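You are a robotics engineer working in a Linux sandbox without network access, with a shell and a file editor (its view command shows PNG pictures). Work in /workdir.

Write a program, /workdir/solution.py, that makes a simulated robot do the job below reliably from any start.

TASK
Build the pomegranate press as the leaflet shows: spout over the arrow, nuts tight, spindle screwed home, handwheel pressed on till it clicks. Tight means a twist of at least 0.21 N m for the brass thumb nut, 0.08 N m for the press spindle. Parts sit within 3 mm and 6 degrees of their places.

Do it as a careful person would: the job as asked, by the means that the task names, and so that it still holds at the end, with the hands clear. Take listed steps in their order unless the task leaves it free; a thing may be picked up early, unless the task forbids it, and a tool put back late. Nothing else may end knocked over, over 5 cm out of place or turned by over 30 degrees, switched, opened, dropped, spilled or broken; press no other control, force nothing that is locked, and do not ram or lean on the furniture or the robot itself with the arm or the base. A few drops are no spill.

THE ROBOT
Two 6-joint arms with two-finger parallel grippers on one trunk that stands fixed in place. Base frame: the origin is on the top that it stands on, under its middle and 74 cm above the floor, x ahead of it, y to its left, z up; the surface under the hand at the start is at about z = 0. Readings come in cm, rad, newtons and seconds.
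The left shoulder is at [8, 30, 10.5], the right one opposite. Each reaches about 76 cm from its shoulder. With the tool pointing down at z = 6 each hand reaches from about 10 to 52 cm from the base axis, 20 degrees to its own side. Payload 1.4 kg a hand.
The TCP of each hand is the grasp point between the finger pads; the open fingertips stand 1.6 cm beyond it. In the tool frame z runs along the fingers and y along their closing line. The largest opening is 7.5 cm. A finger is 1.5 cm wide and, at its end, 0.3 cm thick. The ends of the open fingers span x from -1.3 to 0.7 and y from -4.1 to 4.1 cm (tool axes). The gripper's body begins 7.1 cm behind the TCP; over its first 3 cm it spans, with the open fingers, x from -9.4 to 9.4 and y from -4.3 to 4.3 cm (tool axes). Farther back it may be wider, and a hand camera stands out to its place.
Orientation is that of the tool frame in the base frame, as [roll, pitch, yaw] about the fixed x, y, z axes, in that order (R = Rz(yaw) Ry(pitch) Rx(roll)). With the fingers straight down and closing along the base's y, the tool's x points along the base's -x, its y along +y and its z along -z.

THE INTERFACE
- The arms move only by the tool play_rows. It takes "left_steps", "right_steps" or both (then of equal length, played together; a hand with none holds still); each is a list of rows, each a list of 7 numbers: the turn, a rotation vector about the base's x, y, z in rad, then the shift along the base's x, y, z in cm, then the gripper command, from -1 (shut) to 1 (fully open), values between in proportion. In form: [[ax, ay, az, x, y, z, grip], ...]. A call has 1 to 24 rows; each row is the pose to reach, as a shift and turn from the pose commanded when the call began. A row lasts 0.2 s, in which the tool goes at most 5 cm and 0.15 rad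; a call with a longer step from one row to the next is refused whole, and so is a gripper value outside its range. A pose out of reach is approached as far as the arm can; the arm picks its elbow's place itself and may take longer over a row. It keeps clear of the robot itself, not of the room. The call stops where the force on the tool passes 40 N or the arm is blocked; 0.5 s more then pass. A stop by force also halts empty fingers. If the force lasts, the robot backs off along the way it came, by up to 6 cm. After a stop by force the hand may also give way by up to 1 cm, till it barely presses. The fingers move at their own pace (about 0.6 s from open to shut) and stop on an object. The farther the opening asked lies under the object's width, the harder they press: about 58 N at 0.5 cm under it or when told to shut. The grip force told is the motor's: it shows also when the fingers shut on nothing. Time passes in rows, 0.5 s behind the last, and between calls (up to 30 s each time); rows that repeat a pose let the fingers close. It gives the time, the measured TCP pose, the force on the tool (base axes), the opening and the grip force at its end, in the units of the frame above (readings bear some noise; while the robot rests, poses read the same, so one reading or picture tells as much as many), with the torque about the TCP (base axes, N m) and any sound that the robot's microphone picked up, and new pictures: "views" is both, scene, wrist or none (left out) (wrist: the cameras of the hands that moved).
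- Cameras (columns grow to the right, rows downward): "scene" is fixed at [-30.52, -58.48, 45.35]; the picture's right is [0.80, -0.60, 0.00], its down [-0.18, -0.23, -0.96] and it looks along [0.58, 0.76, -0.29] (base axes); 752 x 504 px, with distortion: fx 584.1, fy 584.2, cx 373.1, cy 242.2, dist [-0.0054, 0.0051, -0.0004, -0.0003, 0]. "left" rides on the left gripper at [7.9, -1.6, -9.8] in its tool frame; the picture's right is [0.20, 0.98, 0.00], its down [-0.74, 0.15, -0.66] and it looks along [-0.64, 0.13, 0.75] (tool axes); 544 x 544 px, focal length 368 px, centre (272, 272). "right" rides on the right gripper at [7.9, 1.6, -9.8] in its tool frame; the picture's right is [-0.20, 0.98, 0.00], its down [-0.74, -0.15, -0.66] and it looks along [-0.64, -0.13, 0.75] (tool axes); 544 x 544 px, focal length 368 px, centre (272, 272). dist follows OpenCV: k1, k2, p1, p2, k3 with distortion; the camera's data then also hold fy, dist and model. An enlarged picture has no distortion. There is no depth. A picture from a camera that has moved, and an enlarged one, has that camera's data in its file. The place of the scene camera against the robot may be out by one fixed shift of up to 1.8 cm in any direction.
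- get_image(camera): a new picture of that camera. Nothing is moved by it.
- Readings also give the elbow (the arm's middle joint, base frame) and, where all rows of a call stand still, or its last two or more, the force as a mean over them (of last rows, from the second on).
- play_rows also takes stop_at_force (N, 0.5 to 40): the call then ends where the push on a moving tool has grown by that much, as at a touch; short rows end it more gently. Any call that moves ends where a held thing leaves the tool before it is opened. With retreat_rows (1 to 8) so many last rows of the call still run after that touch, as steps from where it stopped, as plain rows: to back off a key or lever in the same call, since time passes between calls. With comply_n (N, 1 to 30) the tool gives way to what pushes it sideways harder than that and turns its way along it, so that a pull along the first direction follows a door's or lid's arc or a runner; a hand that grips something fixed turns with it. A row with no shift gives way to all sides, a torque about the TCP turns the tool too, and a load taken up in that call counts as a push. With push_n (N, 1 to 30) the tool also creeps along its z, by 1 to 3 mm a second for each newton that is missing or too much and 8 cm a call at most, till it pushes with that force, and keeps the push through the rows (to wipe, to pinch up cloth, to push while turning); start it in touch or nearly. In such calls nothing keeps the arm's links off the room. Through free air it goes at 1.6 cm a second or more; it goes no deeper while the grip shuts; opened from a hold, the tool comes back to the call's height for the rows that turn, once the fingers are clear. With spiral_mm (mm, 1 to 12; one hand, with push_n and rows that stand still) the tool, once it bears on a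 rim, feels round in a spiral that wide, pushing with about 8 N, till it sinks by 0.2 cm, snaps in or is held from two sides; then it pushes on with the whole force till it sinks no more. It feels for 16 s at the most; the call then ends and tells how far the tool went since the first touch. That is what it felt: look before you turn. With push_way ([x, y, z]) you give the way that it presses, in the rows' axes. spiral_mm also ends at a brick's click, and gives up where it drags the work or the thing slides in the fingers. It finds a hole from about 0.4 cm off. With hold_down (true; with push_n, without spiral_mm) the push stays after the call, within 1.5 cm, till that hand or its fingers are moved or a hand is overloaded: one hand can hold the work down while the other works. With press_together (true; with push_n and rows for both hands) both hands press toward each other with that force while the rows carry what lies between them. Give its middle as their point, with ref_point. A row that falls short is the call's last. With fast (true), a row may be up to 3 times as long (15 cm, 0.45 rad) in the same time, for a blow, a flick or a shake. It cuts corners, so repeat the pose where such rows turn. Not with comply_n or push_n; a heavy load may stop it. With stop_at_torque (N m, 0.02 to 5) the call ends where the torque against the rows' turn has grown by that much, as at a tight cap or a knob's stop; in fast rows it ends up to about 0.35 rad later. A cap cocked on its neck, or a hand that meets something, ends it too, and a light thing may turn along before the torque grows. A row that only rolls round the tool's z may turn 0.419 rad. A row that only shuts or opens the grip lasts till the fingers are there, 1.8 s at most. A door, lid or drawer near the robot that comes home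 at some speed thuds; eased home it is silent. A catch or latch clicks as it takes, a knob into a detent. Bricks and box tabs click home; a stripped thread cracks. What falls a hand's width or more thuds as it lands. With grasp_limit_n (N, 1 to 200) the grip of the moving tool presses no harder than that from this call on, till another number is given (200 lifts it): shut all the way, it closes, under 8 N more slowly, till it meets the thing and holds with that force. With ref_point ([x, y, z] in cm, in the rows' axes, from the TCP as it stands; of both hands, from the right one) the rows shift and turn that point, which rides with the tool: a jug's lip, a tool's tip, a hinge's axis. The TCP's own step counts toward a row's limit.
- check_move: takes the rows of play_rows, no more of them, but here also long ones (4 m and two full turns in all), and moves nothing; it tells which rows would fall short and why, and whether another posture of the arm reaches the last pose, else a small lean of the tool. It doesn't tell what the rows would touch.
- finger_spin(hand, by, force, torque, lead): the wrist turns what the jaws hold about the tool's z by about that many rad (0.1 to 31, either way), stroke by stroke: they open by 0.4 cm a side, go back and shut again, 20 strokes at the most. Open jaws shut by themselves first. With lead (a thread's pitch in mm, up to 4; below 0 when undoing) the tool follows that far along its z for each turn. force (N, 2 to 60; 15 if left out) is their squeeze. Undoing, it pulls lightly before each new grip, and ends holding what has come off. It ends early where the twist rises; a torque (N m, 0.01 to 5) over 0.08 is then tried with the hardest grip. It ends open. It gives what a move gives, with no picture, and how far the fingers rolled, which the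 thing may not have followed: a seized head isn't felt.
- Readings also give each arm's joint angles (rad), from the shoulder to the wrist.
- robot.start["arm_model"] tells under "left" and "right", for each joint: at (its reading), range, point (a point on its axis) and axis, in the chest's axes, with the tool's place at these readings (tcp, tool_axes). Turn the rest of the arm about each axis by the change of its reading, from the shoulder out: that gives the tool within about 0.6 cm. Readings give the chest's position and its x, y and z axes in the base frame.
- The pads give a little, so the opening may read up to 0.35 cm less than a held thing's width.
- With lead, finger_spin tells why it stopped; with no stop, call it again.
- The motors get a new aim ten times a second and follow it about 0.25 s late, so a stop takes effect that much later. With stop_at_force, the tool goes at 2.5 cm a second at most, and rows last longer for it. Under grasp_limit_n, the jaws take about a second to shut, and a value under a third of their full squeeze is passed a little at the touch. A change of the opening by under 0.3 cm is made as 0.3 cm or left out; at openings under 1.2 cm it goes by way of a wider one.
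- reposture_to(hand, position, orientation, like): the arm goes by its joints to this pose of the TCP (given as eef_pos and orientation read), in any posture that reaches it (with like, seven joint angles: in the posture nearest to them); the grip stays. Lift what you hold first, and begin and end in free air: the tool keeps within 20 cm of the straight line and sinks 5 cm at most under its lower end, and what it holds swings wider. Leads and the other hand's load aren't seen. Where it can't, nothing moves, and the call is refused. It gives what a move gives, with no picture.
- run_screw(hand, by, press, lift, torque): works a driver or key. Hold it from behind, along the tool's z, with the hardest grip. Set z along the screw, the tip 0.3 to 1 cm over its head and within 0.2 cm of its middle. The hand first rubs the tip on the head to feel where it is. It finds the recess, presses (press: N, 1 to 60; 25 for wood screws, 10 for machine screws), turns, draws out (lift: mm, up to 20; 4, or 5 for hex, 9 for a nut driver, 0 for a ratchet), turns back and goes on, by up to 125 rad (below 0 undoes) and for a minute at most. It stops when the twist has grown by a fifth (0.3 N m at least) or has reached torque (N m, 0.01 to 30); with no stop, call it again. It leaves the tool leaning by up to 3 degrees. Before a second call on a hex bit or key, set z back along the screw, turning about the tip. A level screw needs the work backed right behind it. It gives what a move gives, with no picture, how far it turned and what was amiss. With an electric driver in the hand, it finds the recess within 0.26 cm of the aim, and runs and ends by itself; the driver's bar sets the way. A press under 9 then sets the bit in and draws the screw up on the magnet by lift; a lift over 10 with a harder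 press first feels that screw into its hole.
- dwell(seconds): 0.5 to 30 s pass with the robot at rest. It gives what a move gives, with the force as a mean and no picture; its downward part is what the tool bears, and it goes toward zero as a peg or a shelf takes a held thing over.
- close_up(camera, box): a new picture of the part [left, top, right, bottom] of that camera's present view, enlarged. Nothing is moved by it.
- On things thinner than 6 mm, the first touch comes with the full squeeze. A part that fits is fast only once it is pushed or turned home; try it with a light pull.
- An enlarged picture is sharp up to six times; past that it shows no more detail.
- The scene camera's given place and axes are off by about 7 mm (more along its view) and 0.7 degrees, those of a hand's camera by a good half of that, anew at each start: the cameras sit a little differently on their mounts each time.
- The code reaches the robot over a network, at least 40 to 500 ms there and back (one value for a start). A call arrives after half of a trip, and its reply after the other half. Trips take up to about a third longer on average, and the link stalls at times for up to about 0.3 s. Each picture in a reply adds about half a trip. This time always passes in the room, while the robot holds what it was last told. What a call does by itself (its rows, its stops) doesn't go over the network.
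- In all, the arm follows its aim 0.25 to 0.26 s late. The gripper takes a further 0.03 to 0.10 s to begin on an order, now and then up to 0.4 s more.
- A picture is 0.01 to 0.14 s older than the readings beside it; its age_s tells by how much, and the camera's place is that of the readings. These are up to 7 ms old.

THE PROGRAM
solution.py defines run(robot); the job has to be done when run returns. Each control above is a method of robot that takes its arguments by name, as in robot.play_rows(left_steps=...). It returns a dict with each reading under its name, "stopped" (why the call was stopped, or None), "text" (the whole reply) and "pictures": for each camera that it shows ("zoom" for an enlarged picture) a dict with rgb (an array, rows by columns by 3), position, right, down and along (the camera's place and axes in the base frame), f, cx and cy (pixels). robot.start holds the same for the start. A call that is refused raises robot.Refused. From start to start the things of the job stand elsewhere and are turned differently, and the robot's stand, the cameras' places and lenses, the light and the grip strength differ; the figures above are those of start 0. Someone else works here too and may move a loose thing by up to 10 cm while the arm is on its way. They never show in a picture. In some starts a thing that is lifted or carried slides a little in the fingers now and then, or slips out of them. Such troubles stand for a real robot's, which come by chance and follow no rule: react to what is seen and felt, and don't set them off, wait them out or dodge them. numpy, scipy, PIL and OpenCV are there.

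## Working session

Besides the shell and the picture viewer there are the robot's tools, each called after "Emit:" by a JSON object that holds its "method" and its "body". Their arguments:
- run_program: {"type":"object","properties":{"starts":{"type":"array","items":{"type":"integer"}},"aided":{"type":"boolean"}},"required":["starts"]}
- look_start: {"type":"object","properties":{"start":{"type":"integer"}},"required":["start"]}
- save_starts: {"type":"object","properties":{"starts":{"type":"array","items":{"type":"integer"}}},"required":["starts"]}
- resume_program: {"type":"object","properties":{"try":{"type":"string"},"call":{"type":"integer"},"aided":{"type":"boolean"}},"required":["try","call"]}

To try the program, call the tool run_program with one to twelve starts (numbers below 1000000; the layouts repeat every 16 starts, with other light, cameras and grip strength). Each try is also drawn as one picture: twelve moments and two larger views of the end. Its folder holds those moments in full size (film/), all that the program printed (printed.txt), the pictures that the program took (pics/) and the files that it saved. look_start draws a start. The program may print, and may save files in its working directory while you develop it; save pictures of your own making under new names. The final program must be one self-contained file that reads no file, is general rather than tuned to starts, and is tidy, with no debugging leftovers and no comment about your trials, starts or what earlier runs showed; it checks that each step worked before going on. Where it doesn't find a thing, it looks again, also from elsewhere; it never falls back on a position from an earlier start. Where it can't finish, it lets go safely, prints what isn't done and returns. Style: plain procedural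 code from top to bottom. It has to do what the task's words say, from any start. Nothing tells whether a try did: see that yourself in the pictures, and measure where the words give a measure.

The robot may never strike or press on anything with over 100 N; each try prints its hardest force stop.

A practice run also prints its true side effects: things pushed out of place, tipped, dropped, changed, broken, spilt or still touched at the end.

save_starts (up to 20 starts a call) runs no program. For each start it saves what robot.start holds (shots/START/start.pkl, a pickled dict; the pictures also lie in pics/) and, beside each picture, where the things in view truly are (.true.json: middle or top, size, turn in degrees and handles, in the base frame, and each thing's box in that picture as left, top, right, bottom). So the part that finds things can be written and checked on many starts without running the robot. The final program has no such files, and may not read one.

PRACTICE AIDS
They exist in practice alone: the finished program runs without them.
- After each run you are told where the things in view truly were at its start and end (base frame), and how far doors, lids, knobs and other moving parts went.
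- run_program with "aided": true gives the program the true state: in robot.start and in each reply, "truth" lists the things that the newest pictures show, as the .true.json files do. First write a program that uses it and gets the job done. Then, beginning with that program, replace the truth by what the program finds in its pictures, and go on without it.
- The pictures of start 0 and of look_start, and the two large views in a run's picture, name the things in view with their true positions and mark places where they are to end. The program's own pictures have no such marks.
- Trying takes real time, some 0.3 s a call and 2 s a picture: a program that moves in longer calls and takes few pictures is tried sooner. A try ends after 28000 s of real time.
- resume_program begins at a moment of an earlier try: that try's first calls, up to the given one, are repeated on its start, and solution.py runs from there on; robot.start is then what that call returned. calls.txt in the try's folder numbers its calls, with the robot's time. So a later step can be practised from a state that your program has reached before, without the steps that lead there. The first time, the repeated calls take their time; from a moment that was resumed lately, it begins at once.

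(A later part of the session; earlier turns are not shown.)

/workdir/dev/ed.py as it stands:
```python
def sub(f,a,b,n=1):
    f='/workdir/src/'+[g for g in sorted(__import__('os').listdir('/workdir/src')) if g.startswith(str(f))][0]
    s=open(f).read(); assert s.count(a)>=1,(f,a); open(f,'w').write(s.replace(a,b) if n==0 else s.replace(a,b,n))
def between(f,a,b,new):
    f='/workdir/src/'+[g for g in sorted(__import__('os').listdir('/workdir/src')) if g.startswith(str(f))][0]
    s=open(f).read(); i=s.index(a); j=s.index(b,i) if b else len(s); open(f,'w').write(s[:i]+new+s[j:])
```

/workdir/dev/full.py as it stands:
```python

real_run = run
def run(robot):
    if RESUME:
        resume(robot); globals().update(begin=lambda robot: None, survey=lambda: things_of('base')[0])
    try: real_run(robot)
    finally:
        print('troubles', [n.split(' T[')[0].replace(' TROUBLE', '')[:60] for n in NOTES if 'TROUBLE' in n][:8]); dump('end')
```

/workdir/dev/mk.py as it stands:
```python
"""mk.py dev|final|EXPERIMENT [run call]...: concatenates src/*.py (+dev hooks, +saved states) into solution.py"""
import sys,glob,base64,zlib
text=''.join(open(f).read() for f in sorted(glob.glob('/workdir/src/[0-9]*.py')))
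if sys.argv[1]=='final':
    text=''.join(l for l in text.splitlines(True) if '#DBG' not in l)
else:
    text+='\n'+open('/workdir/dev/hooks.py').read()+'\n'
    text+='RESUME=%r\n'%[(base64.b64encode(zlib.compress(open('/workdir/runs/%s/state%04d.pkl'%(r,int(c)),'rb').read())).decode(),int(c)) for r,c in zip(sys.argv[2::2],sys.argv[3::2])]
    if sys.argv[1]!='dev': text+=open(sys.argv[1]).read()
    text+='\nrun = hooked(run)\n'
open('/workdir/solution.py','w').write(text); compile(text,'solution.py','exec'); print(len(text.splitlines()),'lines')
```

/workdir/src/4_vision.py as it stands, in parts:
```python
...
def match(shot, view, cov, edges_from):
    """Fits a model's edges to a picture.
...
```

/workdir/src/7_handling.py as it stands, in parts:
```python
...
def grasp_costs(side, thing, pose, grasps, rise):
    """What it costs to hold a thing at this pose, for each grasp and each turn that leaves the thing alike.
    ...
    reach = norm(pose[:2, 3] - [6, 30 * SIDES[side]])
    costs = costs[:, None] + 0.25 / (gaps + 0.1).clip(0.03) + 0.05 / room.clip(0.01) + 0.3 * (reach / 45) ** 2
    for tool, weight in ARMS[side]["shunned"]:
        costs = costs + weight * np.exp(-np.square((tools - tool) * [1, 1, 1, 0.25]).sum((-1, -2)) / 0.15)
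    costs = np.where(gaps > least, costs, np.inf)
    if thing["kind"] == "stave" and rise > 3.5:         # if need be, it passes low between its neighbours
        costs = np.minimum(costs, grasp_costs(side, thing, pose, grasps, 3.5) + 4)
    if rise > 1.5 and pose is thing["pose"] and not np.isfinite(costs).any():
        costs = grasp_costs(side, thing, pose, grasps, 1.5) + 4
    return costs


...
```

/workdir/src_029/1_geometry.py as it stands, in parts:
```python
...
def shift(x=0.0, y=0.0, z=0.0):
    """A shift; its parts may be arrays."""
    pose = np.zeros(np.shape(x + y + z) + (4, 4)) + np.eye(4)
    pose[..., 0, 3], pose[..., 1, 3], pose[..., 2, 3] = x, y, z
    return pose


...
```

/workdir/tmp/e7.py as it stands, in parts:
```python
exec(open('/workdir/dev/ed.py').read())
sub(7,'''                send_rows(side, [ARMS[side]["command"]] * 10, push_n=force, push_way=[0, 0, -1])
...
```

```bash
cd /workdir && cat > tmp/e8.py <<'E'
exec(open('/workdir/dev/ed.py').read())
sub(7,'''        costs = grasp_costs(side, thing, pose, grasps, 1.5) + 4''','''        costs = grasp_costs(side, thing, shift(z=0.2) @ pose, grasps, 1.5) + 4      # it may be seen a little too low''')
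E
python tmp/e8.py; python dev/mk.py dev/full.py; OMP_NUM_THREADS=1 python tmp/s12.py 029_start84 | tail -8 | cut -c1-150
```

```text
2308 lines
343: plan nut 1 5.14 1.86 grasp [ 0.   -0.7   0.   -0.64  0.    1.99] [40.17  4.94  0.  ]
358: plan nut 0 1.93 0.94 grasp [0.   0.7  0.   0.26 0.   1.92] False
374: turning 0 [ 0.   -0.52  0.   -0.45  0.    1.78] 4.00
398: plan spindle 1 15.14 8.87 grasp [0.   1.4  0.   1.34 0.   3.58] [39.69  7.05  0.56]
412: plan spindle 0 2.22 1.32 grasp [0.   0.87 0.   0.25 0.   5.67] False
429: turning 0 [ 0.   -0.7   0.   -0.47  0.    5.45] 4.00
453: plan wheel 0 3.86 1.52 grasp [ 0.   -0.7   0.   -0.62  0.    2.34] False
100.04597544670105 2952
```

Emit:
{"method": "run_program", "body": {"starts": [69,72,98,99,101,103,104,105,106,108,109,110], "aided": true}}

```text
start 69: the program ran to its end; ended at 2366 s after 1150 calls; force stops 0; side effects: none; picture: runs/030_start69/film.png
truly, at the start (base frame, cm): juice pan middle [27.1, 48.7, 1.1], turned -90.0 degrees; basket floor middle [43.5, 48.0, 0.9], turned -87.0 degrees; oak stave middle [14.2, 11.6, 4.3], turned -81.0 degrees; oak stave middle [14.9, 7.1, 4.3], turned -81.0 degrees; oak stave middle [15.6, 2.7, 4.3], turned -81.0 degrees; oak stave middle [16.4, -1.8, 4.3], turned -81.0 degrees; oak stave middle [18.9, 12.3, 4.3], turned -81.0 degrees; oak stave middle [19.6, 7.9, 4.3], turned -81.0 degrees; oak stave middle [20.4, 3.5, 4.3], turned -81.0 degrees; oak stave middle [21.1, -1.0, 4.3], turned -81.0 degrees; basket hoop middle [41.6, 6.4, 0.9], turned -88.0 degrees; pressing plunger middle [41.5, 62.2, 4.2], turned 0.0 degrees; crossbar middle [42.0, 26.9, 0.8], turned -83.0 degrees; washer middle [48.5, -8.3, 2.7], turned -82.0 degrees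; brass thumb nut middle [45.9, 22.6, 1.0], turned 169.0 degrees; brass thumb nut middle [17.8, -10.9, 1.0], turned -102.0 degrees
truly, at the end (base frame, cm): juice pan middle [28.8, 28.0, 5.1], turned -91.0 degrees; basket floor middle [30.0, 28.0, 5.3], turned 0.0 degrees; oak stave middle [29.9, 23.5, 8.5], turned -1.0 degrees; oak stave middle [26.9, 31.1, 8.6], turned 44.0 degrees; oak stave middle [26.9, 24.9, 8.6], turned -45.0 degrees; oak stave middle [25.6, 28.0, 8.6], turned -91.0 degrees; oak stave middle [30.0, 32.4, 8.6], turned 0.0 degrees; basket hoop middle [30.0, 27.9, 11.8], turned -13.0 degrees; pressing plunger middle [30.0, 27.9, 10.4], turned -47.0 degrees; crossbar middle [30.0, 28.1, 16.8], turned -90.0 degrees; washer middle [30.0, 37.3, 17.7], turned -52.0 degrees; brass thumb nut middle [30.0, 37.2, 18.9], turned 70.0 degrees; brass thumb nut middle [30.0, 18.8, 18.9], turned -62.0 degrees; press spindle middle [30.0, 28.1, 18.1], turned 146.0 degrees; handwheel middle [30.0, 28.1, 22.0], turned 40.0 degrees; carbon brush middle [28.7, -37.9, 2.0], turned -90.0 degrees
The press is built.
troubles ['1123: the wheel has not clicked  ']
calls 1150 cpu 263

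start 72: the program ran to its end; ended at 2992 s after 1721 calls; force stops 0; side effects: none; picture: runs/030_start72/film.png
truly, at the start (base frame, cm): juice pan middle [4.2, 64.0, 1.1], turned 158.0 degrees; basket floor middle [38.9, 72.8, 0.9], turned -92.0 degrees; oak stave middle [14.8, 30.3, 4.3], turned -83.0 degrees; oak stave middle [15.3, 25.9, 4.3], turned -83.0 degrees; oak stave middle [15.8, 21.4, 4.3], turned -83.0 degrees; oak stave middle [19.5, 30.9, 4.3], turned -83.0 degrees; oak stave middle [20.1, 26.4, 4.3], turned -83.0 degrees; oak stave middle [20.6, 22.0, 4.3], turned -83.0 degrees; oak stave middle [21.1, 17.5, 4.3], turned -83.0 degrees; basket hoop middle [33.4, 34.4, 0.9], turned -89.0 degrees; pressing plunger middle [38.0, 87.4, 4.2], turned -30.0 degrees; crossbar middle [39.9, 54.0, 0.8], turned -86.0 degrees; washer middle [36.1, 22.0, 2.7], turned -90.0 degrees; washer middle [36.1, 18.0, 2.7], turned -90.0 degrees; brass thumb nut middle [36.0, 54.7, 1.0], turned -41.0 degrees; brass thumb nut middle [34.5, 12.5, 1.0], turned -37.0 degrees
truly, at the end (base frame, cm): juice pan middle [23.9, 53.0, 5.1], turned -90.0 degrees; basket floor middle [25.2, 53.0, 5.3], turned 0.0 degrees; oak stave middle [22.0, 56.1, 8.6], turned 45.0 degrees; oak stave middle [25.2, 48.6, 8.5], turned 0.0 degrees; oak stave middle [20.7, 53.0, 8.6], turned 90.0 degrees; oak stave middle [25.2, 57.4, 8.6], turned 0.0 degrees; oak stave middle [22.0, 49.9, 8.6], turned -45.0 degrees; basket hoop middle [25.2, 53.0, 11.8], turned -12.0 degrees; pressing plunger middle [25.0, 52.9, 10.4], turned -47.0 degrees; crossbar middle [25.0, 53.1, 16.8], turned -90.0 degrees; washer middle [25.0, 62.3, 17.7], turned -70.0 degrees;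 washer middle [25.0, 43.9, 17.7], turned -60.0 degrees; brass thumb nut middle [25.0, 62.2, 18.9], turned -172.0 degrees; brass thumb nut middle [25.0, 43.8, 18.9], turned 40.0 degrees; press spindle middle [25.0, 53.1, 18.1], turned 125.0 degrees; handwheel middle [25.0, 53.1, 22.0], turned 129.0 degrees
The press is built.
troubles ['1653: the arm was stopped on its way  ']
calls 1721 cpu 363

start 98: the program ran to its end; ended at 2717 s after 1293 calls; force stops 0; side effects: none; picture: runs/030_start98/film.png
truly, at the start (base frame, cm): juice pan middle [26.1, 33.3, 1.1], turned -59.0 degrees; basket floor middle [44.3, 29.0, 0.9], turned -93.0 degrees; oak stave middle [16.1, -12.5, 4.3], turned -86.0 degrees; oak stave middle [16.5, -17.0, 4.3], turned -86.0 degrees; oak stave middle [16.8, -21.5, 4.3], turned -86.0 degrees; oak stave middle [17.2, -26.0, 4.3], turned -86.0 degrees; oak stave middle [20.9, -12.2, 4.3], turned -86.0 degrees; oak stave middle [21.3, -16.6, 4.3], turned -86.0 degrees; oak stave middle [21.6, -21.1, 4.3], turned -86.0 degrees; oak stave middle [22.0, -25.6, 4.3], turned -86.0 degrees; basket hoop middle [38.3, -12.9, 0.9], turned -93.0 degrees; pressing plunger middle [43.8, 42.3, 4.2], turned -161.0 degrees; crossbar middle [46.6, 10.3, 0.8], turned 93.0 degrees; washer middle [44.0, -24.1, 2.7], turned -83.0 degrees; washer middle [44.5, -28.1, 2.7], turned -83.0 degrees; brass thumb nut middle [47.7, -17.4, 1.0], turned -179.0 degrees
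truly, at the end (base frame, cm): juice pan middle [28.7, 8.0, 5.1], turned -88.0 degrees; oak stave middle [30.1, 3.6, 8.5], turned 1.0 degrees; basket hoop middle [29.9, 8.0, 11.8], turned -61.0 degrees; crossbar middle [30.1, 7.9, 16.8], turned -90.0 degrees; washer middle [30.0, -1.2, 17.7], turned -23.0 degrees; brass thumb nut middle [30.0, -1.2, 18.9], turned -20.0 degrees; press spindle middle [30.1, 7.9, 18.1], turned -133.0 degrees; handwheel middle [30.1, 7.9, 22.0], turned 112.0 degrees; capacitor middle [28.7, -46.5, 1.6], turned -90.0 degrees; rubber mount middle [22.5, -42.0, 0.7], turned -90.0 degrees; shaft seal middle [28.7, -40.5, 0.5], turned -90.0 degrees; rubber mount middle [22.5, -47.2, 0.7], turned -90.0 degrees; carbon brush middle [28.7, -53.1, 2.0], turned -90.0 degrees; blender housing middle [42.5, -43.0, 4.6], turned -90.0 degrees; rubber mount middle [22.5, -52.4, 0.7], turned -90.0 degrees; carbon brush middle [28.7, -57.9, 2.0], turned -90.0 degrees
The press is built.
troubles []
calls 1293 cpu 223

start 99: the program ran to its end; ended at 2458 s after 1182 calls; force stops 0; side effects: none; picture: runs/030_start99/film.png
truly, at the start (base frame, cm): juice pan middle [27.6, 52.3, 1.1], turned -110.0 degrees; basket floor middle [45.0, 48.5, 0.9], turned -90.0 degrees; oak stave middle [17.4, 12.1, 4.3], turned -110.0 degrees; oak stave middle [15.8, 7.9, 4.3], turned -110.0 degrees; oak stave middle [14.3, 3.6, 4.3], turned -110.0 degrees; oak stave middle [12.7, -0.6, 4.3], turned -110.0 degrees; oak stave middle [21.9, 10.4, 4.3], turned -110.0 degrees; oak stave middle [20.3, 6.2, 4.3], turned -110.0 degrees; oak stave middle [18.8, 2.0, 4.3], turned -110.0 degrees; oak stave middle [17.3, -2.2, 4.3], turned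 -110.0 degrees; basket hoop middle [33.8, 8.0, 0.9], turned -83.0 degrees; pressing plunger middle [45.9, 61.8, 4.2], turned -114.0 degrees; crossbar middle [46.8, 28.4, 0.8], turned -95.0 degrees; washer middle [41.1, -3.0, 2.7], turned -90.0 degrees; washer middle [41.1, -7.0, 2.7], turned -90.0 degrees; brass thumb nut middle [30.8, -12.5, 1.0], turned -115.0 degrees
truly, at the end (base frame, cm): juice pan middle [28.7, 27.9, 5.1], turned -90.0 degrees; basket floor middle [29.9, 27.9, 5.3], turned 0.0 degrees; oak stave middle [26.7, 31.0, 8.6], turned 46.0 degrees; oak stave middle [29.9, 32.3, 8.6], turned 0.0 degrees; oak stave middle [25.5, 27.9, 8.6], turned -90.0 degrees; oak stave middle [29.8, 23.5, 8.5], turned 0.0 degrees; basket hoop middle [29.9, 27.9, 11.8], turned 162.0 degrees; pressing plunger middle [29.9, 27.8, 10.4], turned -151.0 degrees; crossbar middle [30.0, 27.9, 16.8], turned -90.0 degrees; washer middle [30.0, 18.8, 17.7], turned -85.0 degrees; brass thumb nut middle [29.9, 37.2, 18.9], turned -78.0 degrees; brass thumb nut middle [30.0, 18.8, 18.9], turned 51.0 degrees; press spindle middle [30.0, 27.9, 18.2], turned -162.0 degrees; handwheel middle [30.0, 27.9, 22.0], turned -26.0 degrees; carbon brush middle [28.7, -37.9, 2.0], turned -90.0 degrees; press frame middle [30.0, 28.0, 9.8], turned -90.0 degrees
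The press is built.
troubles ['418: the arm was stopped on its way', '431: the hoop is not where it was', '486: the arm was stopped on its way']
calls 1182 cpu 239

start 101: the program ran to its end; ended at 2615 s after 1220 calls; force stops 0; side effects: none; picture: runs/030_start101/film.png
truly, at the start (base frame, cm): juice pan middle [27.1, 48.7, 1.1], turned -90.0 degrees; basket floor middle [43.5, 48.0, 0.9], turned -87.0 degrees; oak stave middle [14.2, 11.6, 4.3], turned -81.0 degrees; oak stave middle [14.9, 7.1, 4.3], turned -81.0 degrees; oak stave middle [15.6, 2.7, 4.3], turned -81.0 degrees; oak stave middle [16.4, -1.8, 4.3], turned -81.0 degrees; oak stave middle [18.9, 12.3, 4.3], turned -81.0 degrees; oak stave middle [19.6, 7.9, 4.3], turned -81.0 degrees; oak stave middle [20.4, 3.5, 4.3], turned -81.0 degrees; oak stave middle [21.1, -1.0, 4.3], turned -81.0 degrees; basket hoop middle [41.6, 6.4, 0.9], turned -88.0 degrees; pressing plunger middle [41.5, 62.2, 4.2], turned 0.0 degrees; crossbar middle [42.0, 26.9, 0.8], turned -83.0 degrees; washer middle [48.0, -4.3, 2.7], turned -82.0 degrees; washer middle [48.5, -8.3, 2.7], turned -82.0 degrees; brass thumb nut middle [45.9, 22.6, 1.0], turned 169.0 degrees
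truly, at the end (base frame, cm): juice pan middle [28.8, 28.1, 5.1], turned -92.0 degrees; basket floor middle [30.0, 28.1, 5.3], turned -135.0 degrees; oak stave middle [30.0, 23.7, 8.6], turned 0.0 degrees; oak stave middle [33.1, 25.1, 8.6], turned 46.0 degrees; oak stave middle [26.9, 25.0, 8.5], turned -44.0 degrees; oak stave middle [25.6, 28.1, 8.5], turned -90.0 degrees; oak stave middle [26.9, 31.2, 8.5], turned 46.0 degrees; oak stave middle [30.0, 32.5, 8.6], turned 1.0 degrees; basket hoop middle [30.1, 28.1, 11.8], turned -12.0 degrees; pressing plunger middle [30.1, 28.1, 10.4], turned -61.0 degrees; crossbar middle [30.1, 28.0, 16.8], turned -90.0 degrees; washer middle [30.0, 37.2, 17.7], turned -52.0 degrees; washer middle [30.0, 18.7, 17.7], turned -98.0 degrees; brass thumb nut middle [30.0, 37.2, 18.9], turned 71.0 degrees; brass thumb nut middle [30.0, 18.8, 18.9], turned -57.0 degrees; press spindle middle [30.1, 28.0, 18.2], turned 150.0 degrees
The press is built.
troubles ['1192: the wheel has not clicked  ']
calls 1220 cpu 257

start 103: the program ran to its end; ended at 1990 s after 1121 calls; force stops 0; side effects: none; picture: runs/030_start103/film.png
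truly, at the start (base frame, cm): juice pan middle [14.0, 50.9, 1.1], turned 61.0 degrees; basket floor middle [41.0, 50.1, 0.9], turned 90.0 degrees; oak stave middle [23.5, 12.0, 4.3], turned -91.0 degrees; oak stave middle [23.4, 7.5, 4.3], turned -91.0 degrees; oak stave middle [23.3, 3.0, 4.3], turned -91.0 degrees; oak stave middle [23.2, -1.5, 4.3], turned -91.0 degrees; oak stave middle [28.3, 11.9, 4.3], turned -91.0 degrees; oak stave middle [28.2, 7.4, 4.3], turned -91.0 degrees; oak stave middle [28.1, 2.9, 4.3], turned -91.0 degrees; oak stave middle [28.0, -1.6, 4.3], turned -91.0 degrees; basket hoop middle [38.6, 8.2, 0.9], turned -96.0 degrees; pressing plunger middle [38.5, 62.4, 4.2], turned -79.0 degrees; crossbar middle [44.3, 29.5, 0.8], turned 82.0 degrees; washer middle [45.5, -6.5, 2.7], turned -96.0 degrees; washer middle [45.1, -10.5, 2.7], turned -96.0 degrees; brass thumb nut middle [17.6, -5.4, 1.0], turned -141.0 degrees
truly, at the end (base frame, cm): juice pan middle [28.8, 28.1, 5.1], turned -89.0 degrees; basket floor middle [30.0, 28.2, 5.3], turned -44.0 degrees; oak stave middle [25.7, 28.1, 8.6], turned -89.0 degrees; oak stave middle [33.2, 25.1, 8.5], turned 46.0 degrees; oak stave middle [26.9, 31.2, 8.6], turned 46.0 degrees; oak stave middle [33.1, 31.3, 8.6], turned -44.0 degrees; oak stave middle [34.5, 28.2, 8.6], turned -89.0 degrees; oak stave middle [27.0, 25.0, 8.6], turned -44.0 degrees; oak stave middle [30.0, 32.6, 8.6], turned 1.0 degrees; oak stave middle [30.1, 23.8, 8.5], turned 1.0 degrees; basket hoop middle [30.1, 28.2, 11.8], turned -65.0 degrees; pressing plunger middle [30.1, 28.1, 10.4], turned -124.0 degrees; crossbar middle [30.1, 28.1, 16.8], turned 90.0 degrees; washer middle [30.0, 37.2, 17.7],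 turned -52.0 degrees; washer middle [30.1, 18.8, 17.8], turned -74.0 degrees; brass thumb nut middle [30.0, 37.2, 18.9], turned 74.0 degrees
Stopped, as something keeps the hand from the nut. Not done: 1 x nut, 1 x spindle, 1 x wheel.
troubles ['733: the arm was stopped on its way', '751: the hand cannot get at the nut', '774: the nut is not where it was', '888: the nut does not go into its place', '922: the nut is not where it was', '1004: the nut does not go into its place', '1075: the nut does not go into its place', '1120: something keeps the hand from the nut']
calls 1121 cpu 329

start 104: the program ran to its end; ended at 3159 s after 1585 calls; force stops 0; side effects: none; picture: runs/030_start104/film.png
truly, at the start (base frame, cm): juice pan middle [4.2, 64.0, 1.1], turned 158.0 degrees; basket floor middle [38.9, 72.8, 0.9], turned -92.0 degrees; oak stave middle [15.3, 25.9, 4.3], turned -83.0 degrees; oak stave middle [15.8, 21.4, 4.3], turned -83.0 degrees; oak stave middle [16.3, 16.9, 4.3], turned -83.0 degrees; oak stave middle [20.1, 26.4, 4.3], turned -83.0 degrees; oak stave middle [20.6, 22.0, 4.3], turned -83.0 degrees; oak stave middle [21.1, 17.5, 4.3], turned -83.0 degrees; basket hoop middle [33.4, 34.4, 0.9], turned -89.0 degrees; pressing plunger middle [38.0, 87.4, 4.2], turned -30.0 degrees; crossbar middle [39.9, 54.0, 0.8], turned -86.0 degrees; washer middle [36.1, 22.0, 2.7], turned -90.0 degrees; washer middle [36.1, 18.0, 2.7], turned -90.0 degrees; brass thumb nut middle [36.0, 54.7, 1.0], turned -41.0 degrees; brass thumb nut middle [34.5, 12.5, 1.0], turned -37.0 degrees; press spindle middle [52.3, 19.4, 1.2], turned 48.0 degrees
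truly, at the end (base frame, cm): juice pan middle [23.8, 53.1, 5.1], turned -90.0 degrees; basket floor middle [25.0, 53.1, 5.3], turned 0.0 degrees; oak stave middle [25.0, 48.7, 8.5], turned -180.0 degrees; oak stave middle [25.1, 57.5, 8.6], turned 0.0 degrees; oak stave middle [20.6, 53.1, 8.6], turned 90.0 degrees; oak stave middle [21.9, 50.0, 8.6], turned -45.0 degrees; basket hoop middle [25.1, 53.1, 11.8], turned -87.0 degrees; pressing plunger middle [25.0, 53.0, 10.4], turned -46.0 degrees; crossbar middle [25.1, 53.1, 16.8], turned -90.0 degrees; washer middle [25.0, 62.3, 17.7], turned -50.0 degrees; brass thumb nut middle [25.0, 62.2, 18.9], turned -156.0 degrees; press spindle middle [25.1, 53.1, 18.2], turned 106.0 degrees; handwheel middle [25.1, 53.1, 22.0], turned 100.0 degrees; press frame middle [25.0, 53.0, 9.8], turned -90.0 degrees; blender chassis middle [24.0, -27.0, 6.5], turned -90.0 degrees; blender motor middle [40.0, -40.5, 5.2], turned -90.0 degrees
The press is built.
troubles ['599: no grasp takes the stave to its place', '1557: the wheel has not clicked  ']
calls 1585 cpu 356

start 105: the program ran to its end; ended at 2679 s after 1356 calls; force stops 0; side effects: none; picture: runs/030_start105/film.png
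truly, at the start (base frame, cm): juice pan middle [23.0, 33.1, 1.1], turned -96.0 degrees; basket floor middle [42.6, 29.3, 0.9], turned -103.0 degrees; oak stave middle [19.1, -10.4, 4.3], turned -89.0 degrees; oak stave middle [19.1, -14.9, 4.3], turned -89.0 degrees; oak stave middle [19.2, -19.4, 4.3], turned -89.0 degrees; oak stave middle [19.2, -23.9, 4.3], turned -89.0 degrees; oak stave middle [23.9, -10.3, 4.3], turned -89.0 degrees; oak stave middle [23.9, -14.8, 4.3], turned -89.0 degrees; oak stave middle [24.0, -19.3, 4.3], turned -89.0 degrees; oak stave middle [24.0, -23.8, 4.3], turned -89.0 degrees; basket hoop middle [38.1, -12.6, 0.9], turned -5.0 degrees; pressing plunger middle [37.4, 43.2, 4.2], turned -89.0 degrees; crossbar middle [44.2, 9.0, 0.8], turned -100.0 degrees; washer middle [42.2, -23.1, 2.7], turned -94.0 degrees; washer middle [41.9, -27.1, 2.7], turned -94.0 degrees; brass thumb nut middle [39.8, 4.6, 1.3], turned -91.0 degrees
truly, at the end (base frame, cm): juice pan middle [28.8, 8.0, 5.1], turned -90.0 degrees; basket floor middle [30.1, 8.0, 5.3], turned -135.0 degrees; oak stave middle [33.1, 4.8, 8.6], turned -135.0 degrees; oak stave middle [27.0, 11.1, 8.6], turned -136.0 degrees; oak stave middle [27.0, 4.9, 8.5], turned -45.0 degrees; oak stave middle [25.7, 8.0, 8.5], turned -90.0 degrees; basket hoop middle [30.0, 7.9, 11.8], turned -69.0 degrees; pressing plunger middle [30.0, 8.0, 10.4], turned -152.0 degrees; crossbar middle [30.0, 7.9, 16.8], turned -90.0 degrees; washer middle [30.0, -1.2, 17.7], turned -74.0 degrees; brass thumb nut middle [30.0, -1.2, 18.9], turned 95.0 degrees; brass thumb nut middle [30.0, 17.2, 18.9], turned -75.0 degrees; press spindle middle [30.0, 7.9, 18.1], turned 102.0 degrees;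 handwheel middle [30.0, 7.9, 22.0], turned -109.0 degrees; capacitor middle [28.7, -46.5, 1.6], turned -90.0 degrees; rubber mount middle [22.5, -42.0, 0.7], turned -90.0 degrees
The press is built.
troubles ['1031: the nut does not sit in its place']
calls 1356 cpu 253

start 106: the program ran to its end; ended at 1095 s after 725 calls; force stops 0; side effects: none; picture: runs/030_start106/film.png
truly, at the start (base frame, cm): juice pan middle [24.1, 29.4, 1.1], turned -4.0 degrees; basket floor middle [43.0, 28.2, 0.9], turned -101.0 degrees; oak stave middle [21.7, -8.8, 4.3], turned -89.0 degrees; oak stave middle [21.8, -13.3, 4.3], turned -89.0 degrees; oak stave middle [21.8, -17.8, 4.3], turned -89.0 degrees; oak stave middle [21.9, -22.3, 4.3], turned -89.0 degrees; oak stave middle [26.5, -8.8, 4.3], turned -89.0 degrees; oak stave middle [26.6, -13.3, 4.3], turned -89.0 degrees; oak stave middle [26.6, -17.8, 4.3], turned -89.0 degrees; oak stave middle [26.7, -22.3, 4.3], turned -89.0 degrees; basket hoop middle [43.8, -12.3, 0.9], turned 175.0 degrees; pressing plunger middle [41.8, 46.0, 4.2], turned -131.0 degrees; crossbar middle [44.0, 8.8, 0.8], turned -76.0 degrees; washer middle [44.3, -25.4, 2.7], turned -72.0 degrees; washer middle [45.6, -29.2, 2.7], turned -72.0 degrees; brass thumb nut middle [12.9, -14.4, 1.0], turned -107.0 degrees
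truly, at the end (base frame, cm): juice pan middle [28.8, 8.1, 5.1], turned -89.0 degrees; basket floor middle [30.0, 8.0, 5.3], turned 180.0 degrees; oak stave middle [34.4, 8.0, 8.6], turned -90.0 degrees; oak stave middle [33.1, 4.9, 8.6], turned -135.0 degrees; oak stave middle [25.7, 8.1, 8.6], turned -91.0 degrees; oak stave middle [26.9, 4.9, 8.6], turned -46.0 degrees; basket hoop middle [30.1, 8.0, 11.8], turned -125.0 degrees; pressing plunger middle [29.9, 8.0, 10.4], turned 167.0 degrees; crossbar middle [30.0, 8.1, 16.8], turned -90.0 degrees; washer middle [44.3, -25.4, 2.7], turned -72.0 degrees; washer middle [30.0, 17.2, 17.8], turned -37.0 degrees; brass thumb nut middle [12.9, -14.4, 1.0], turned -107.0 degrees; brass thumb nut middle [15.7, -23.0, 1.0], turned 57.0 degrees; press spindle middle [25.5, -30.8, 1.2], turned 50.0 degrees; handwheel middle [60.7, 37.1, 1.2], turned -61.0 degrees; capacitor middle [28.7, -46.5, 1.6], turned -90.0 degrees
Stopped, as there is no room to put the washer down. Not done: 2 x washer, 2 x nut, 1 x spindle, 1 x wheel.
The right hand is not clear yet: there is no room to put the washer down
The right hand is not clear yet: there is no room to put the washer down
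troubles ['710: the washer does not go into its place', '712: there is no room to put the washer down', '713: there is no room to put the washer down', '714: there is no room to put the washer down', '715: there is no room to put the washer down', '716: there is no room to put the washer down', '717: there is no room to put the washer down', '718: there is no room to put the washer down']
calls 725 cpu 166

start 108: the program ran to its end; ended at 2282 s after 1176 calls; force stops 0; side effects: none; picture: runs/030_start108/film.png
truly, at the start (base frame, cm): juice pan middle [18.5, 53.8, 1.1], turned 55.0 degrees; basket floor middle [38.3, 48.1, 0.9], turned -71.0 degrees; oak stave middle [22.1, 10.3, 4.3], turned -90.0 degrees; oak stave middle [22.1, 5.8, 4.3], turned -90.0 degrees; oak stave middle [22.1, 1.3, 4.3], turned -90.0 degrees; oak stave middle [22.1, -3.2, 4.3], turned -90.0 degrees; oak stave middle [26.9, 10.3, 4.3], turned -90.0 degrees; oak stave middle [26.9, 5.8, 4.3], turned -90.0 degrees; oak stave middle [26.9, 1.3, 4.3], turned -90.0 degrees; oak stave middle [26.9, -3.2, 4.3], turned -90.0 degrees; basket hoop middle [39.2, 7.8, 0.9], turned 179.0 degrees; pressing plunger middle [36.8, 61.8, 4.2], turned -69.0 degrees; crossbar middle [43.4, 27.2, 0.8], turned -80.0 degrees; washer middle [40.3, -3.7, 2.7], turned -88.0 degrees; washer middle [40.4, -7.7, 2.7], turned -88.0 degrees; brass thumb nut middle [16.4, 6.3, 1.0], turned 144.0 degrees
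truly, at the end (base frame, cm): juice pan middle [28.7, 27.9, 5.1], turned -89.0 degrees; basket floor middle [30.0, 28.0, 5.3], turned -45.0 degrees; oak stave middle [25.6, 28.0, 8.6], turned -90.0 degrees; oak stave middle [26.9, 24.9, 8.5], turned -45.0 degrees; oak stave middle [30.0, 32.4, 8.6], turned 0.0 degrees; basket hoop middle [30.0, 28.0, 11.8], turned 180.0 degrees; pressing plunger middle [30.0, 28.1, 10.4], turned -118.0 degrees; crossbar middle [30.1, 28.0, 16.8], turned 90.0 degrees; washer middle [30.0, 18.8, 17.7], turned -84.0 degrees; brass thumb nut middle [30.0, 37.2, 18.9], turned -108.0 degrees; brass thumb nut middle [30.0, 18.8, 18.9], turned -66.0 degrees; press spindle middle [30.1, 28.0, 18.2], turned 126.0 degrees; handwheel middle [30.1, 28.0, 22.0], turned 70.0 degrees; carbon brush middle [28.7, -37.9, 2.0], turned -90.0 degrees; carbon brush middle [28.7, -33.1, 2.0], turned -90.0 degrees; rubber mount middle [22.5, -37.6, 0.7], turned -90.0 degrees
The press is built.
troubles ['66: the pan is not where it was']
calls 1176 cpu 232

start 109: the program ran to its end; ended at 2426 s after 1339 calls; force stops 0; side effects: none; picture: runs/030_start109/film.png
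truly, at the start (base frame, cm): juice pan middle [13.2, 51.6, 1.1], turned -133.0 degrees; basket floor middle [41.3, 48.0, 0.9], turned -103.0 degrees; oak stave middle [13.5, 23.2, 4.3], turned -95.0 degrees; oak stave middle [13.1, 18.8, 4.3], turned -95.0 degrees; oak stave middle [12.6, 14.3, 4.3], turned -95.0 degrees; oak stave middle [12.2, 9.8, 4.3], turned -95.0 degrees; oak stave middle [18.3, 22.8, 4.3], turned -95.0 degrees; oak stave middle [17.8, 18.3, 4.3], turned -95.0 degrees; oak stave middle [17.4, 13.8, 4.3], turned -95.0 degrees; oak stave middle [17.0, 9.4, 4.3], turned -95.0 degrees; basket hoop middle [43.0, 8.2, 0.9], turned -93.0 degrees; pressing plunger middle [43.3, 62.6, 4.2], turned -92.0 degrees; crossbar middle [41.6, 28.3, 0.8], turned -86.0 degrees; washer middle [35.6, -5.5, 2.7], turned -96.0 degrees; washer middle [35.2, -9.5, 2.7], turned -96.0 degrees; brass thumb nut middle [42.8, -4.3, 2.8], turned -18.0 degrees
truly, at the end (base frame, cm): juice pan middle [28.8, 28.0, 5.1], turned -93.0 degrees; basket floor middle [29.9, 27.9, 5.3], turned -45.0 degrees; oak stave middle [26.7, 24.8, 8.5], turned 135.0 degrees; oak stave middle [29.9, 32.3, 8.6], turned 0.0 degrees; oak stave middle [33.0, 31.0, 8.6], turned -45.0 degrees; oak stave middle [25.5, 28.0, 8.6], turned -90.0 degrees; basket hoop middle [29.8, 28.0, 11.8], turned 72.0 degrees; pressing plunger middle [29.8, 27.8, 10.4], turned -137.0 degrees; crossbar middle [30.1, 27.9, 16.8], turned -90.0 degrees; washer middle [29.9, 37.2, 17.7], turned -55.0 degrees; brass thumb nut middle [30.0, 37.2, 18.9], turned 5.0 degrees; brass thumb nut middle [30.0, 18.8, 18.9], turned 115.0 degrees; press spindle middle [30.1, 27.9, 18.1], turned -117.0 degrees; handwheel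 middle [30.1, 27.9, 22.0], turned 14.0 degrees; press frame middle [30.0, 28.0, 9.8], turned -90.0 degrees; carbon brush middle [28.7, -37.9, 2.0], turned -90.0 degrees
The press is built.
troubles ['1307: the wheel has not clicked  ']
calls 1339 cpu 324

start 110: the program ran to its end; ended at 2399 s after 1244 calls; force stops 0; side effects: none; picture: runs/030_start110/film.png
truly, at the start (base frame, cm): juice pan middle [20.5, 50.6, 1.1], turned -87.0 degrees; basket floor middle [45.2, 49.3, 0.9], turned -87.0 degrees; oak stave middle [14.5, 7.7, 4.3], turned -55.0 degrees; oak stave middle [17.1, 4.0, 4.3], turned -55.0 degrees; oak stave middle [19.7, 0.4, 4.3], turned -55.0 degrees; oak stave middle [22.3, -3.3, 4.3], turned -55.0 degrees; oak stave middle [18.5, 10.5, 4.3], turned -55.0 degrees; oak stave middle [21.1, 6.8, 4.3], turned -55.0 degrees; oak stave middle [23.6, 3.1, 4.3], turned -55.0 degrees; oak stave middle [26.2, -0.6, 4.3], turned -55.0 degrees; basket hoop middle [39.0, 6.4, 0.9], turned -102.0 degrees; pressing plunger middle [36.9, 62.7, 4.2], turned -80.0 degrees; crossbar middle [44.9, 29.9, 0.8], turned 96.0 degrees; washer middle [45.1, -4.4, 2.7], turned -89.0 degrees; washer middle [45.2, -8.4, 2.7], turned -89.0 degrees; brass thumb nut middle [52.3, 2.2, 1.0], turned 115.0 degrees
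truly, at the end (base frame, cm): juice pan middle [28.8, 28.0, 5.1], turned -90.0 degrees; basket floor middle [30.0, 28.1, 5.3], turned 1.0 degrees; oak stave middle [25.6, 28.0, 8.6], turned 91.0 degrees; oak stave middle [29.9, 32.5, 8.6], turned 2.0 degrees; oak stave middle [26.9, 24.9, 8.6], turned -44.0 degrees; basket hoop middle [29.9, 28.1, 11.8], turned -69.0 degrees; pressing plunger middle [30.1, 28.1, 10.4], turned -124.0 degrees; crossbar middle [30.1, 27.9, 16.8], turned 90.0 degrees; washer middle [29.9, 18.8, 17.7], turned -98.0 degrees; brass thumb nut middle [30.0, 18.8, 18.9], turned 110.0 degrees; brass thumb nut middle [30.0, 37.2, 18.9], turned 71.0 degrees; press spindle middle [30.1, 27.9, 18.2], turned -138.0 degrees; handwheel middle [30.1, 27.9, 22.0], turned -124.0 degrees; press frame middle [30.0, 28.0, 9.8], turned -90.0 degrees; carbon brush middle [28.7, -37.9, 2.0], turned -90.0 degrees; carbon brush middle [28.7, -33.1, 2.0], turned -90.0 degrees
The press is built.
troubles ['121: the pan does not sit in its place', '1004: the spindle is not where it was  ']
calls 1244 cpu 241
```

```bash
cd /workdir; for s in 69 72 98 99 101 104 105 108 109 110; do echo "== $s: $(grep -E ': push|heard' runs/030_start$s/notes.txt | sed -E 's/^[0-9]+: //; s/ M\[.*//; s/push //; s/SAYS heard //' | tr '\n' ' ' | cut -c1-420)"; done
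```

```text
== 69: 10 F[-2.6, 0.7, 10.5] 16 F[-5.8, 2.6, 18.0] 21 F[-8.2, 3.2, 20.8] 26 F[-9.5, 2.8, 24.1] 30 F[-10.7, 2.1, 29.9] 30 F[-11.7, 1.6, 30.7] 10 F[-2.7, -0.5, 11.3] 16 F[-6.5, 0.1, 15.6] snap 21 F[-12.0, -3.6, 22.8] 
== 72: 10 F[-0.8, -2.9, 11.1] 16 F[-3.8, -5.0, 17.0] snap 21 F[-3.8, -6.6, 20.4] 
== 98: 10 F[-0.9, 0.9, 11.5] 16 F[-4.6, 2.9, 17.3] 21 F[-5.1, 4.3, 22.0] snap 26 F[-7.4, 7.0, 24.4] 
== 99: 10 F[-4.1, 0.8, 12.4] 16 F[-7.8, 4.1, 17.2] snap 21 F[-8.7, 2.8, 20.5] 
== 101: 10 F[-1.2, 0.6, 11.3] 16 F[-6.5, 2.7, 17.4] 21 F[-9.3, 2.6, 20.3] 26 F[-10.0, 2.9, 24.8] 30 F[-10.7, 3.7, 29.3] 30 F[-11.1, 3.2, 31.9] 10 F[-4.3, -1.1, 11.0] 16 F[-7.4, -0.6, 17.5] 21 F[-9.6, -1.2, 22.5] snap 26 F[-15.3, -3.2, 24.4] 
== 104: 10 F[-1.0, -2.3, 11.0] 16 F[-3.3, -4.5, 16.8] 21 F[-5.1, -6.5, 20.9] 26 F[-6.9, -8.4, 23.2] 30 F[-8.0, -8.6, 27.5] 30 F[-7.8, -7.6, 28.2] 10 F[-3.1, -1.9, 12.3] 16 F[-4.9, -5.5, 16.4] snap 21 F[-8.9, -5.7, 22.3] 
== 105: 10 F[-1.7, -0.3, 11.0] 16 F[-5.1, 1.9, 16.8] snap 21 F[-7.1, 6.1, 21.1] 
== 108: 10 F[-3.0, 0.9, 11.3] 16 F[-7.2, 4.2, 17.9] snap 21 F[-8.1, 3.3, 22.4] 
== 109: 10 F[-3.0, 0.5, 11.1] 16 F[-8.6, 1.9, 15.3] 21 F[-9.4, 1.0, 19.2] 26 F[-10.7, 2.8, 25.9] 30 F[-14.0, 2.0, 27.3] 30 F[-12.3, 2.6, 29.3] 10 F[-2.5, -0.5, 13.6] 16 F[-5.3, 1.0, 19.2] snap 21 F[-8.7, -2.4, 22.5] 
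== 110: 10 F[-3.7, 0.8, 11.3] 16 F[-7.9, 1.2, 14.5] 21 F[-9.9, 2.5, 19.8] 26 F[-11.5, 0.8, 24.7] snap 30 F[-11.8, 5.2, 33.0] 
```

```bash
cd /workdir && tmp/N 030_start106 590 712 190 | grep -v guard | head -70
```

```text
601: before grip [ 0.01  0.01 -0.01  0.33 -0.45 -0.04]
604: in hand [-0.01  0.01 -0.    0.38  0.01 -0.12] 3.39
609: line up [ 0.29  0.46 -0.12] [-0.05  0.    0.06] T[30.0, 8.0, 21.6] y-90.0 t2
613: line up [-0.12  0.02 -0.44] [ 0.08 -0.13  0.05] T[29.9, 7.8, 20.7] y-90.0 t0
616: line up [ 0.22 -0.17 -0.15] [-0.02 -0.04  0.11] T[30.0, 7.9, 20.8] y-90.0 t0
617: sink 0.10 [ 0.34 -0.02  0.08] [-0.19  0.03 -0.08] T[30.0, 8.1, 19.6] y-90.0 t0 F[2.1, -3.9, 0.1] M[0.01, 0.05, 0.05] w3.39
618: sink 0.30 [ 0.25 -0.35  0.05] [-0.04 -0.07  0.08] T[30.0, 8.1, 16.8] y-90.0 t0 F[3.3, -2.7, 3.1] M[0.11, 0.09, 0.02] w3.39
619: sink 0 [ 0.1  -0.23 -0.  ] [-0.01 -0.08  0.02] T[30.0, 8.1, 16.8] y-90.0 t0 F[-3.4, 3.2, -6.8] M[-0.05, 0.0, 0.0] w3.39
622: RESULT bar [ 0.5  -0.1   0.23] [-0.18 -0.05  0.09] T[30.0, 8.1, 16.8] y-90.0 t0 
622: plan washer 1 5.32 1.04 grasp [ 0.   -0.7   0.   -0.83  0.    1.19] False
631: before grip [ 0.   -0.   -0.   -0.07  0.05 -0.06]
634: in hand [ 0.   -0.01 -0.   -0.08 -0.01 -0.1 ] 2.27
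642: line up [ 0.08 -0.29  0.  ] [-0.04  0.13  0.1 ] T[29.9, 17.3, 21.8] y-30.0 t1
644: line up [0.19 0.19 0.  ] [-0.07  0.16 -0.11] T[29.9, 17.3, 19.7] y-30.0 t2
649: line up [0.15 0.13 0.  ] [-0.17  0.06  0.06] T[29.9, 17.2, 19.9] y-30.0 t2
654: line up [ 0.1  -0.15 -0.  ] [-0.06 -0.01  0.09] T[30.1, 17.3, 19.9] y-30.0 t1
655: sink 0.10 [ 0.08 -1.24 -0.  ] [ 0.   -0.03  0.91] T[30.1, 17.3, 19.7] y-30.0 t0 F[3.0, 4.9, 6.1] M[-0.11, -0.01, -0.01] w2.27
656: SAYS the right tool went since the first touch [-0.03, -0.08, -0.11]
657: spiral [ 2.22 -4.    0.  ] [-0.03  0.03  1.32] T[30.1, 17.3, 19.6] y-28.0 t2 F[-0.7, -2.0, -1.0] M[0.07, -0.05, 0.02] w2.27
663: line up [ 0.13  1.92 -0.  ] [ 0.01 -0.26  0.  ] T[30.5, 17.4, 19.8] y-30.0 t4
667: line up [-0.12  0.37 -0.  ] [ 0.01 -0.01 -0.06] T[30.3, 17.6, 19.7] y-30.0 t2
668: sink 0.10 [-0.06 -1.36 -0.  ] [ 0.21 -0.02  0.92] T[30.3, 17.7, 19.8] y-30.0 t0 F[1.8, 5.3, 5.5] M[-0.08, -0.01, -0.07] w2.27
669: STOP play_rows stopped in row 2 (right hand): it sank and bears again, or is held from two sides; the commanded pose is now the measured one
669: SAYS the right tool went since the first touch [0.59, 1.5, -1.84]
670: spiral [ 0.07 -9.7  -0.  ] [ 1.82  0.22 -0.41] T[30.9, 19.2, 17.9] y-30.0 t30 F[1.2, -0.1, -0.7] M[0.04, 0.01, -0.06] w2.27
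676: line up [-0.03  0.11  0.  ] [ 0.14  0.03 -0.36] T[30.0, 17.3, 19.5] y-30.0 t40
681: line up [-0.09 -1.81 -0.  ] [-0.09 -0.02  0.19] T[29.9, 17.1, 20.2] y-30.0 t39
686: line up [ 0.45 -0.33 -0.  ] [0.02 0.12 0.15] T[29.8, 17.3, 20.1] y-30.0 t41
687: sink 0.10 [ 0.31 -1.58 -0.  ] [0.19 0.15 0.99] T[29.9, 17.4, 20.0] y-30.0 t39 F[0.4, 2.3, 1.3] M[0.03, 0.0, -0.03] w2.27
688: SAYS the right tool went since the first touch [0.0, -0.09, -0.06]
689: spiral [ 1.54 -5.2   0.  ] [0.17 0.18 0.82] T[30.0, 17.3, 19.4] y-29.0 t37 F[-2.7, -5.4, -5.4] M[0.06, -0.01, 0.06] w2.27
690: sink 0.30 [ 0.42 -1.98  0.  ] [0.19 0.25 0.81] T[30.0, 17.3, 19.4] y-30.0 t40 F[-2.3, -6.5, -2.6] M[0.07, -0.03, 0.06] w2.27
696: line up [ 0.2   0.15 -0.  ] [-0.16 -0.08  0.09] T[30.1, 17.2, 20.0] y-30.0 t42
701: line up [ 0.19 -0.01 -0.  ] [-0.1  -0.08  0.07] T[30.2, 17.2, 20.0] y-30.0 t42
706: line up [-0.09 -1.52  0.  ] [-0.13  0.02 -0.27] T[30.0, 17.3, 19.7] y-30.0 t42
707: sink 0.10 [-0.19 -0.72  0.  ] [-0.11  0.02  0.46] T[30.1, 17.3, 19.4] y-30.0 t43 F[0.8, 1.6, 2.5] M[-0.09, -0.04, 0.02] w2.27
708: SAYS the right tool went since the first touch [-0.07, -0.07, -0.08]
709: spiral [-0.57 -5.66 -0.  ] [-0.1   0.03  0.94] T[30.0, 17.3, 19.4] y-31.0 t39 F[-3.5, -7.9, -5.3] M[0.11, -0.02, 0.02] w2.27
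710: sink 0.30 [-0.61 -1.22 -0.  ] [-0.09 -0.12  0.87] T[30.0, 17.3, 19.4] y-30.0 t43 F[-4.3, -8.2, -2.7] M[0.08, -0.01, -0.06] w2.27
710: TROUBLE the washer does not go into its place T[30.0, 17.3, 19.4] y-30.0 t43 
712: TROUBLE there is no room to put the washer down T[30.0, 17.2, 21.9] y-30.0 t43 
```

```bash
cd /workdir && cat > tmp/c3.py <<'E'
import glob,re,collections,numpy as np
rows=collections.defaultdict(list)
def vec(s): return [float(x) for x in s.split()]
for f in sorted(glob.glob('/workdir/runs/029_*/notes.txt')+glob.glob('/workdir/runs/030_*/notes.txt')):
    kind=None; seq=''; 
    def flush():
        global seq
        if seq and kind in('washer','nut','spindle','wheel'): rows[kind].append((f[14:17][1:]+'/'+f.split('start')[1].split('/')[0]+'LR'[side],seq))
        seq=''
    for l in open(f):
        m=re.match(r'(\d+): plan (\w+) (\d)',l)
        if m: flush(); kind=m.group(2); side=int(m.group(3))
        m=re.match(r'(\d+): sink 0.10 \[(.*?)\] \[(.*?)\]',l)
        if m: seq+=' '+('IN' if vec(m.group(3))[2]<0.3 else 'x')
        m=re.match(r'(\d+): spiral \[(.*?)\] \[(.*?)\]',l)
        if m:
            e=vec(m.group(3)); mouth=dict(washer=0.5,nut=0.25,spindle=1.17,wheel=0.1).get(kind,0)
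            seq+='-off' if np.hypot(*e[:2])>0.5 else '-in' if e[2]<mouth+0.25 else '-no'
        if 'TROUBLE' in l and seq: seq+=' T'
    flush()
for k,v in rows.items():
    print(k,len(v),'first',sum(s==' IN' for _,s in v),'spiral',sum(s==' x-in' for _,s in v),[a+s for a,s in v if s not in(' IN',' x-in')])
    print('   by hand',{h:(sum(s==' IN' for a,s in v if a[-1]==h),sum(a[-1]==h for a,s in v)) for h in 'LR'})
E
python tmp/c3.py
```

```text
washer 39 first 31 spiral 5 ['30/106R x-no x-off x-no x-no T T T T T T T T', '30/110L x-no x-no IN', '30/98R x-no x-no x-in']
   by hand {'L': (29, 34), 'R': (2, 5)}
nut 40 first 30 spiral 6 ['30/103L x-off x-off x-off x-off T', '30/103L x-off x-off x-off x-off T', '30/103L x-off x-off x-off x-off T', '30/105L IN T']
   by hand {'L': (29, 39), 'R': (1, 1)}
spindle 18 first 16 spiral 2 []
   by hand {'L': (15, 17), 'R': (1, 1)}
wheel 18 first 8 spiral 3 ['29/81L IN T', '29/91L IN T', '30/101L IN T', '30/104L IN T', '30/105L x-off x-no IN', '30/109L x-in T', '30/69L IN T']
   by hand {'L': (8, 18), 'R': (0, 0)}
```

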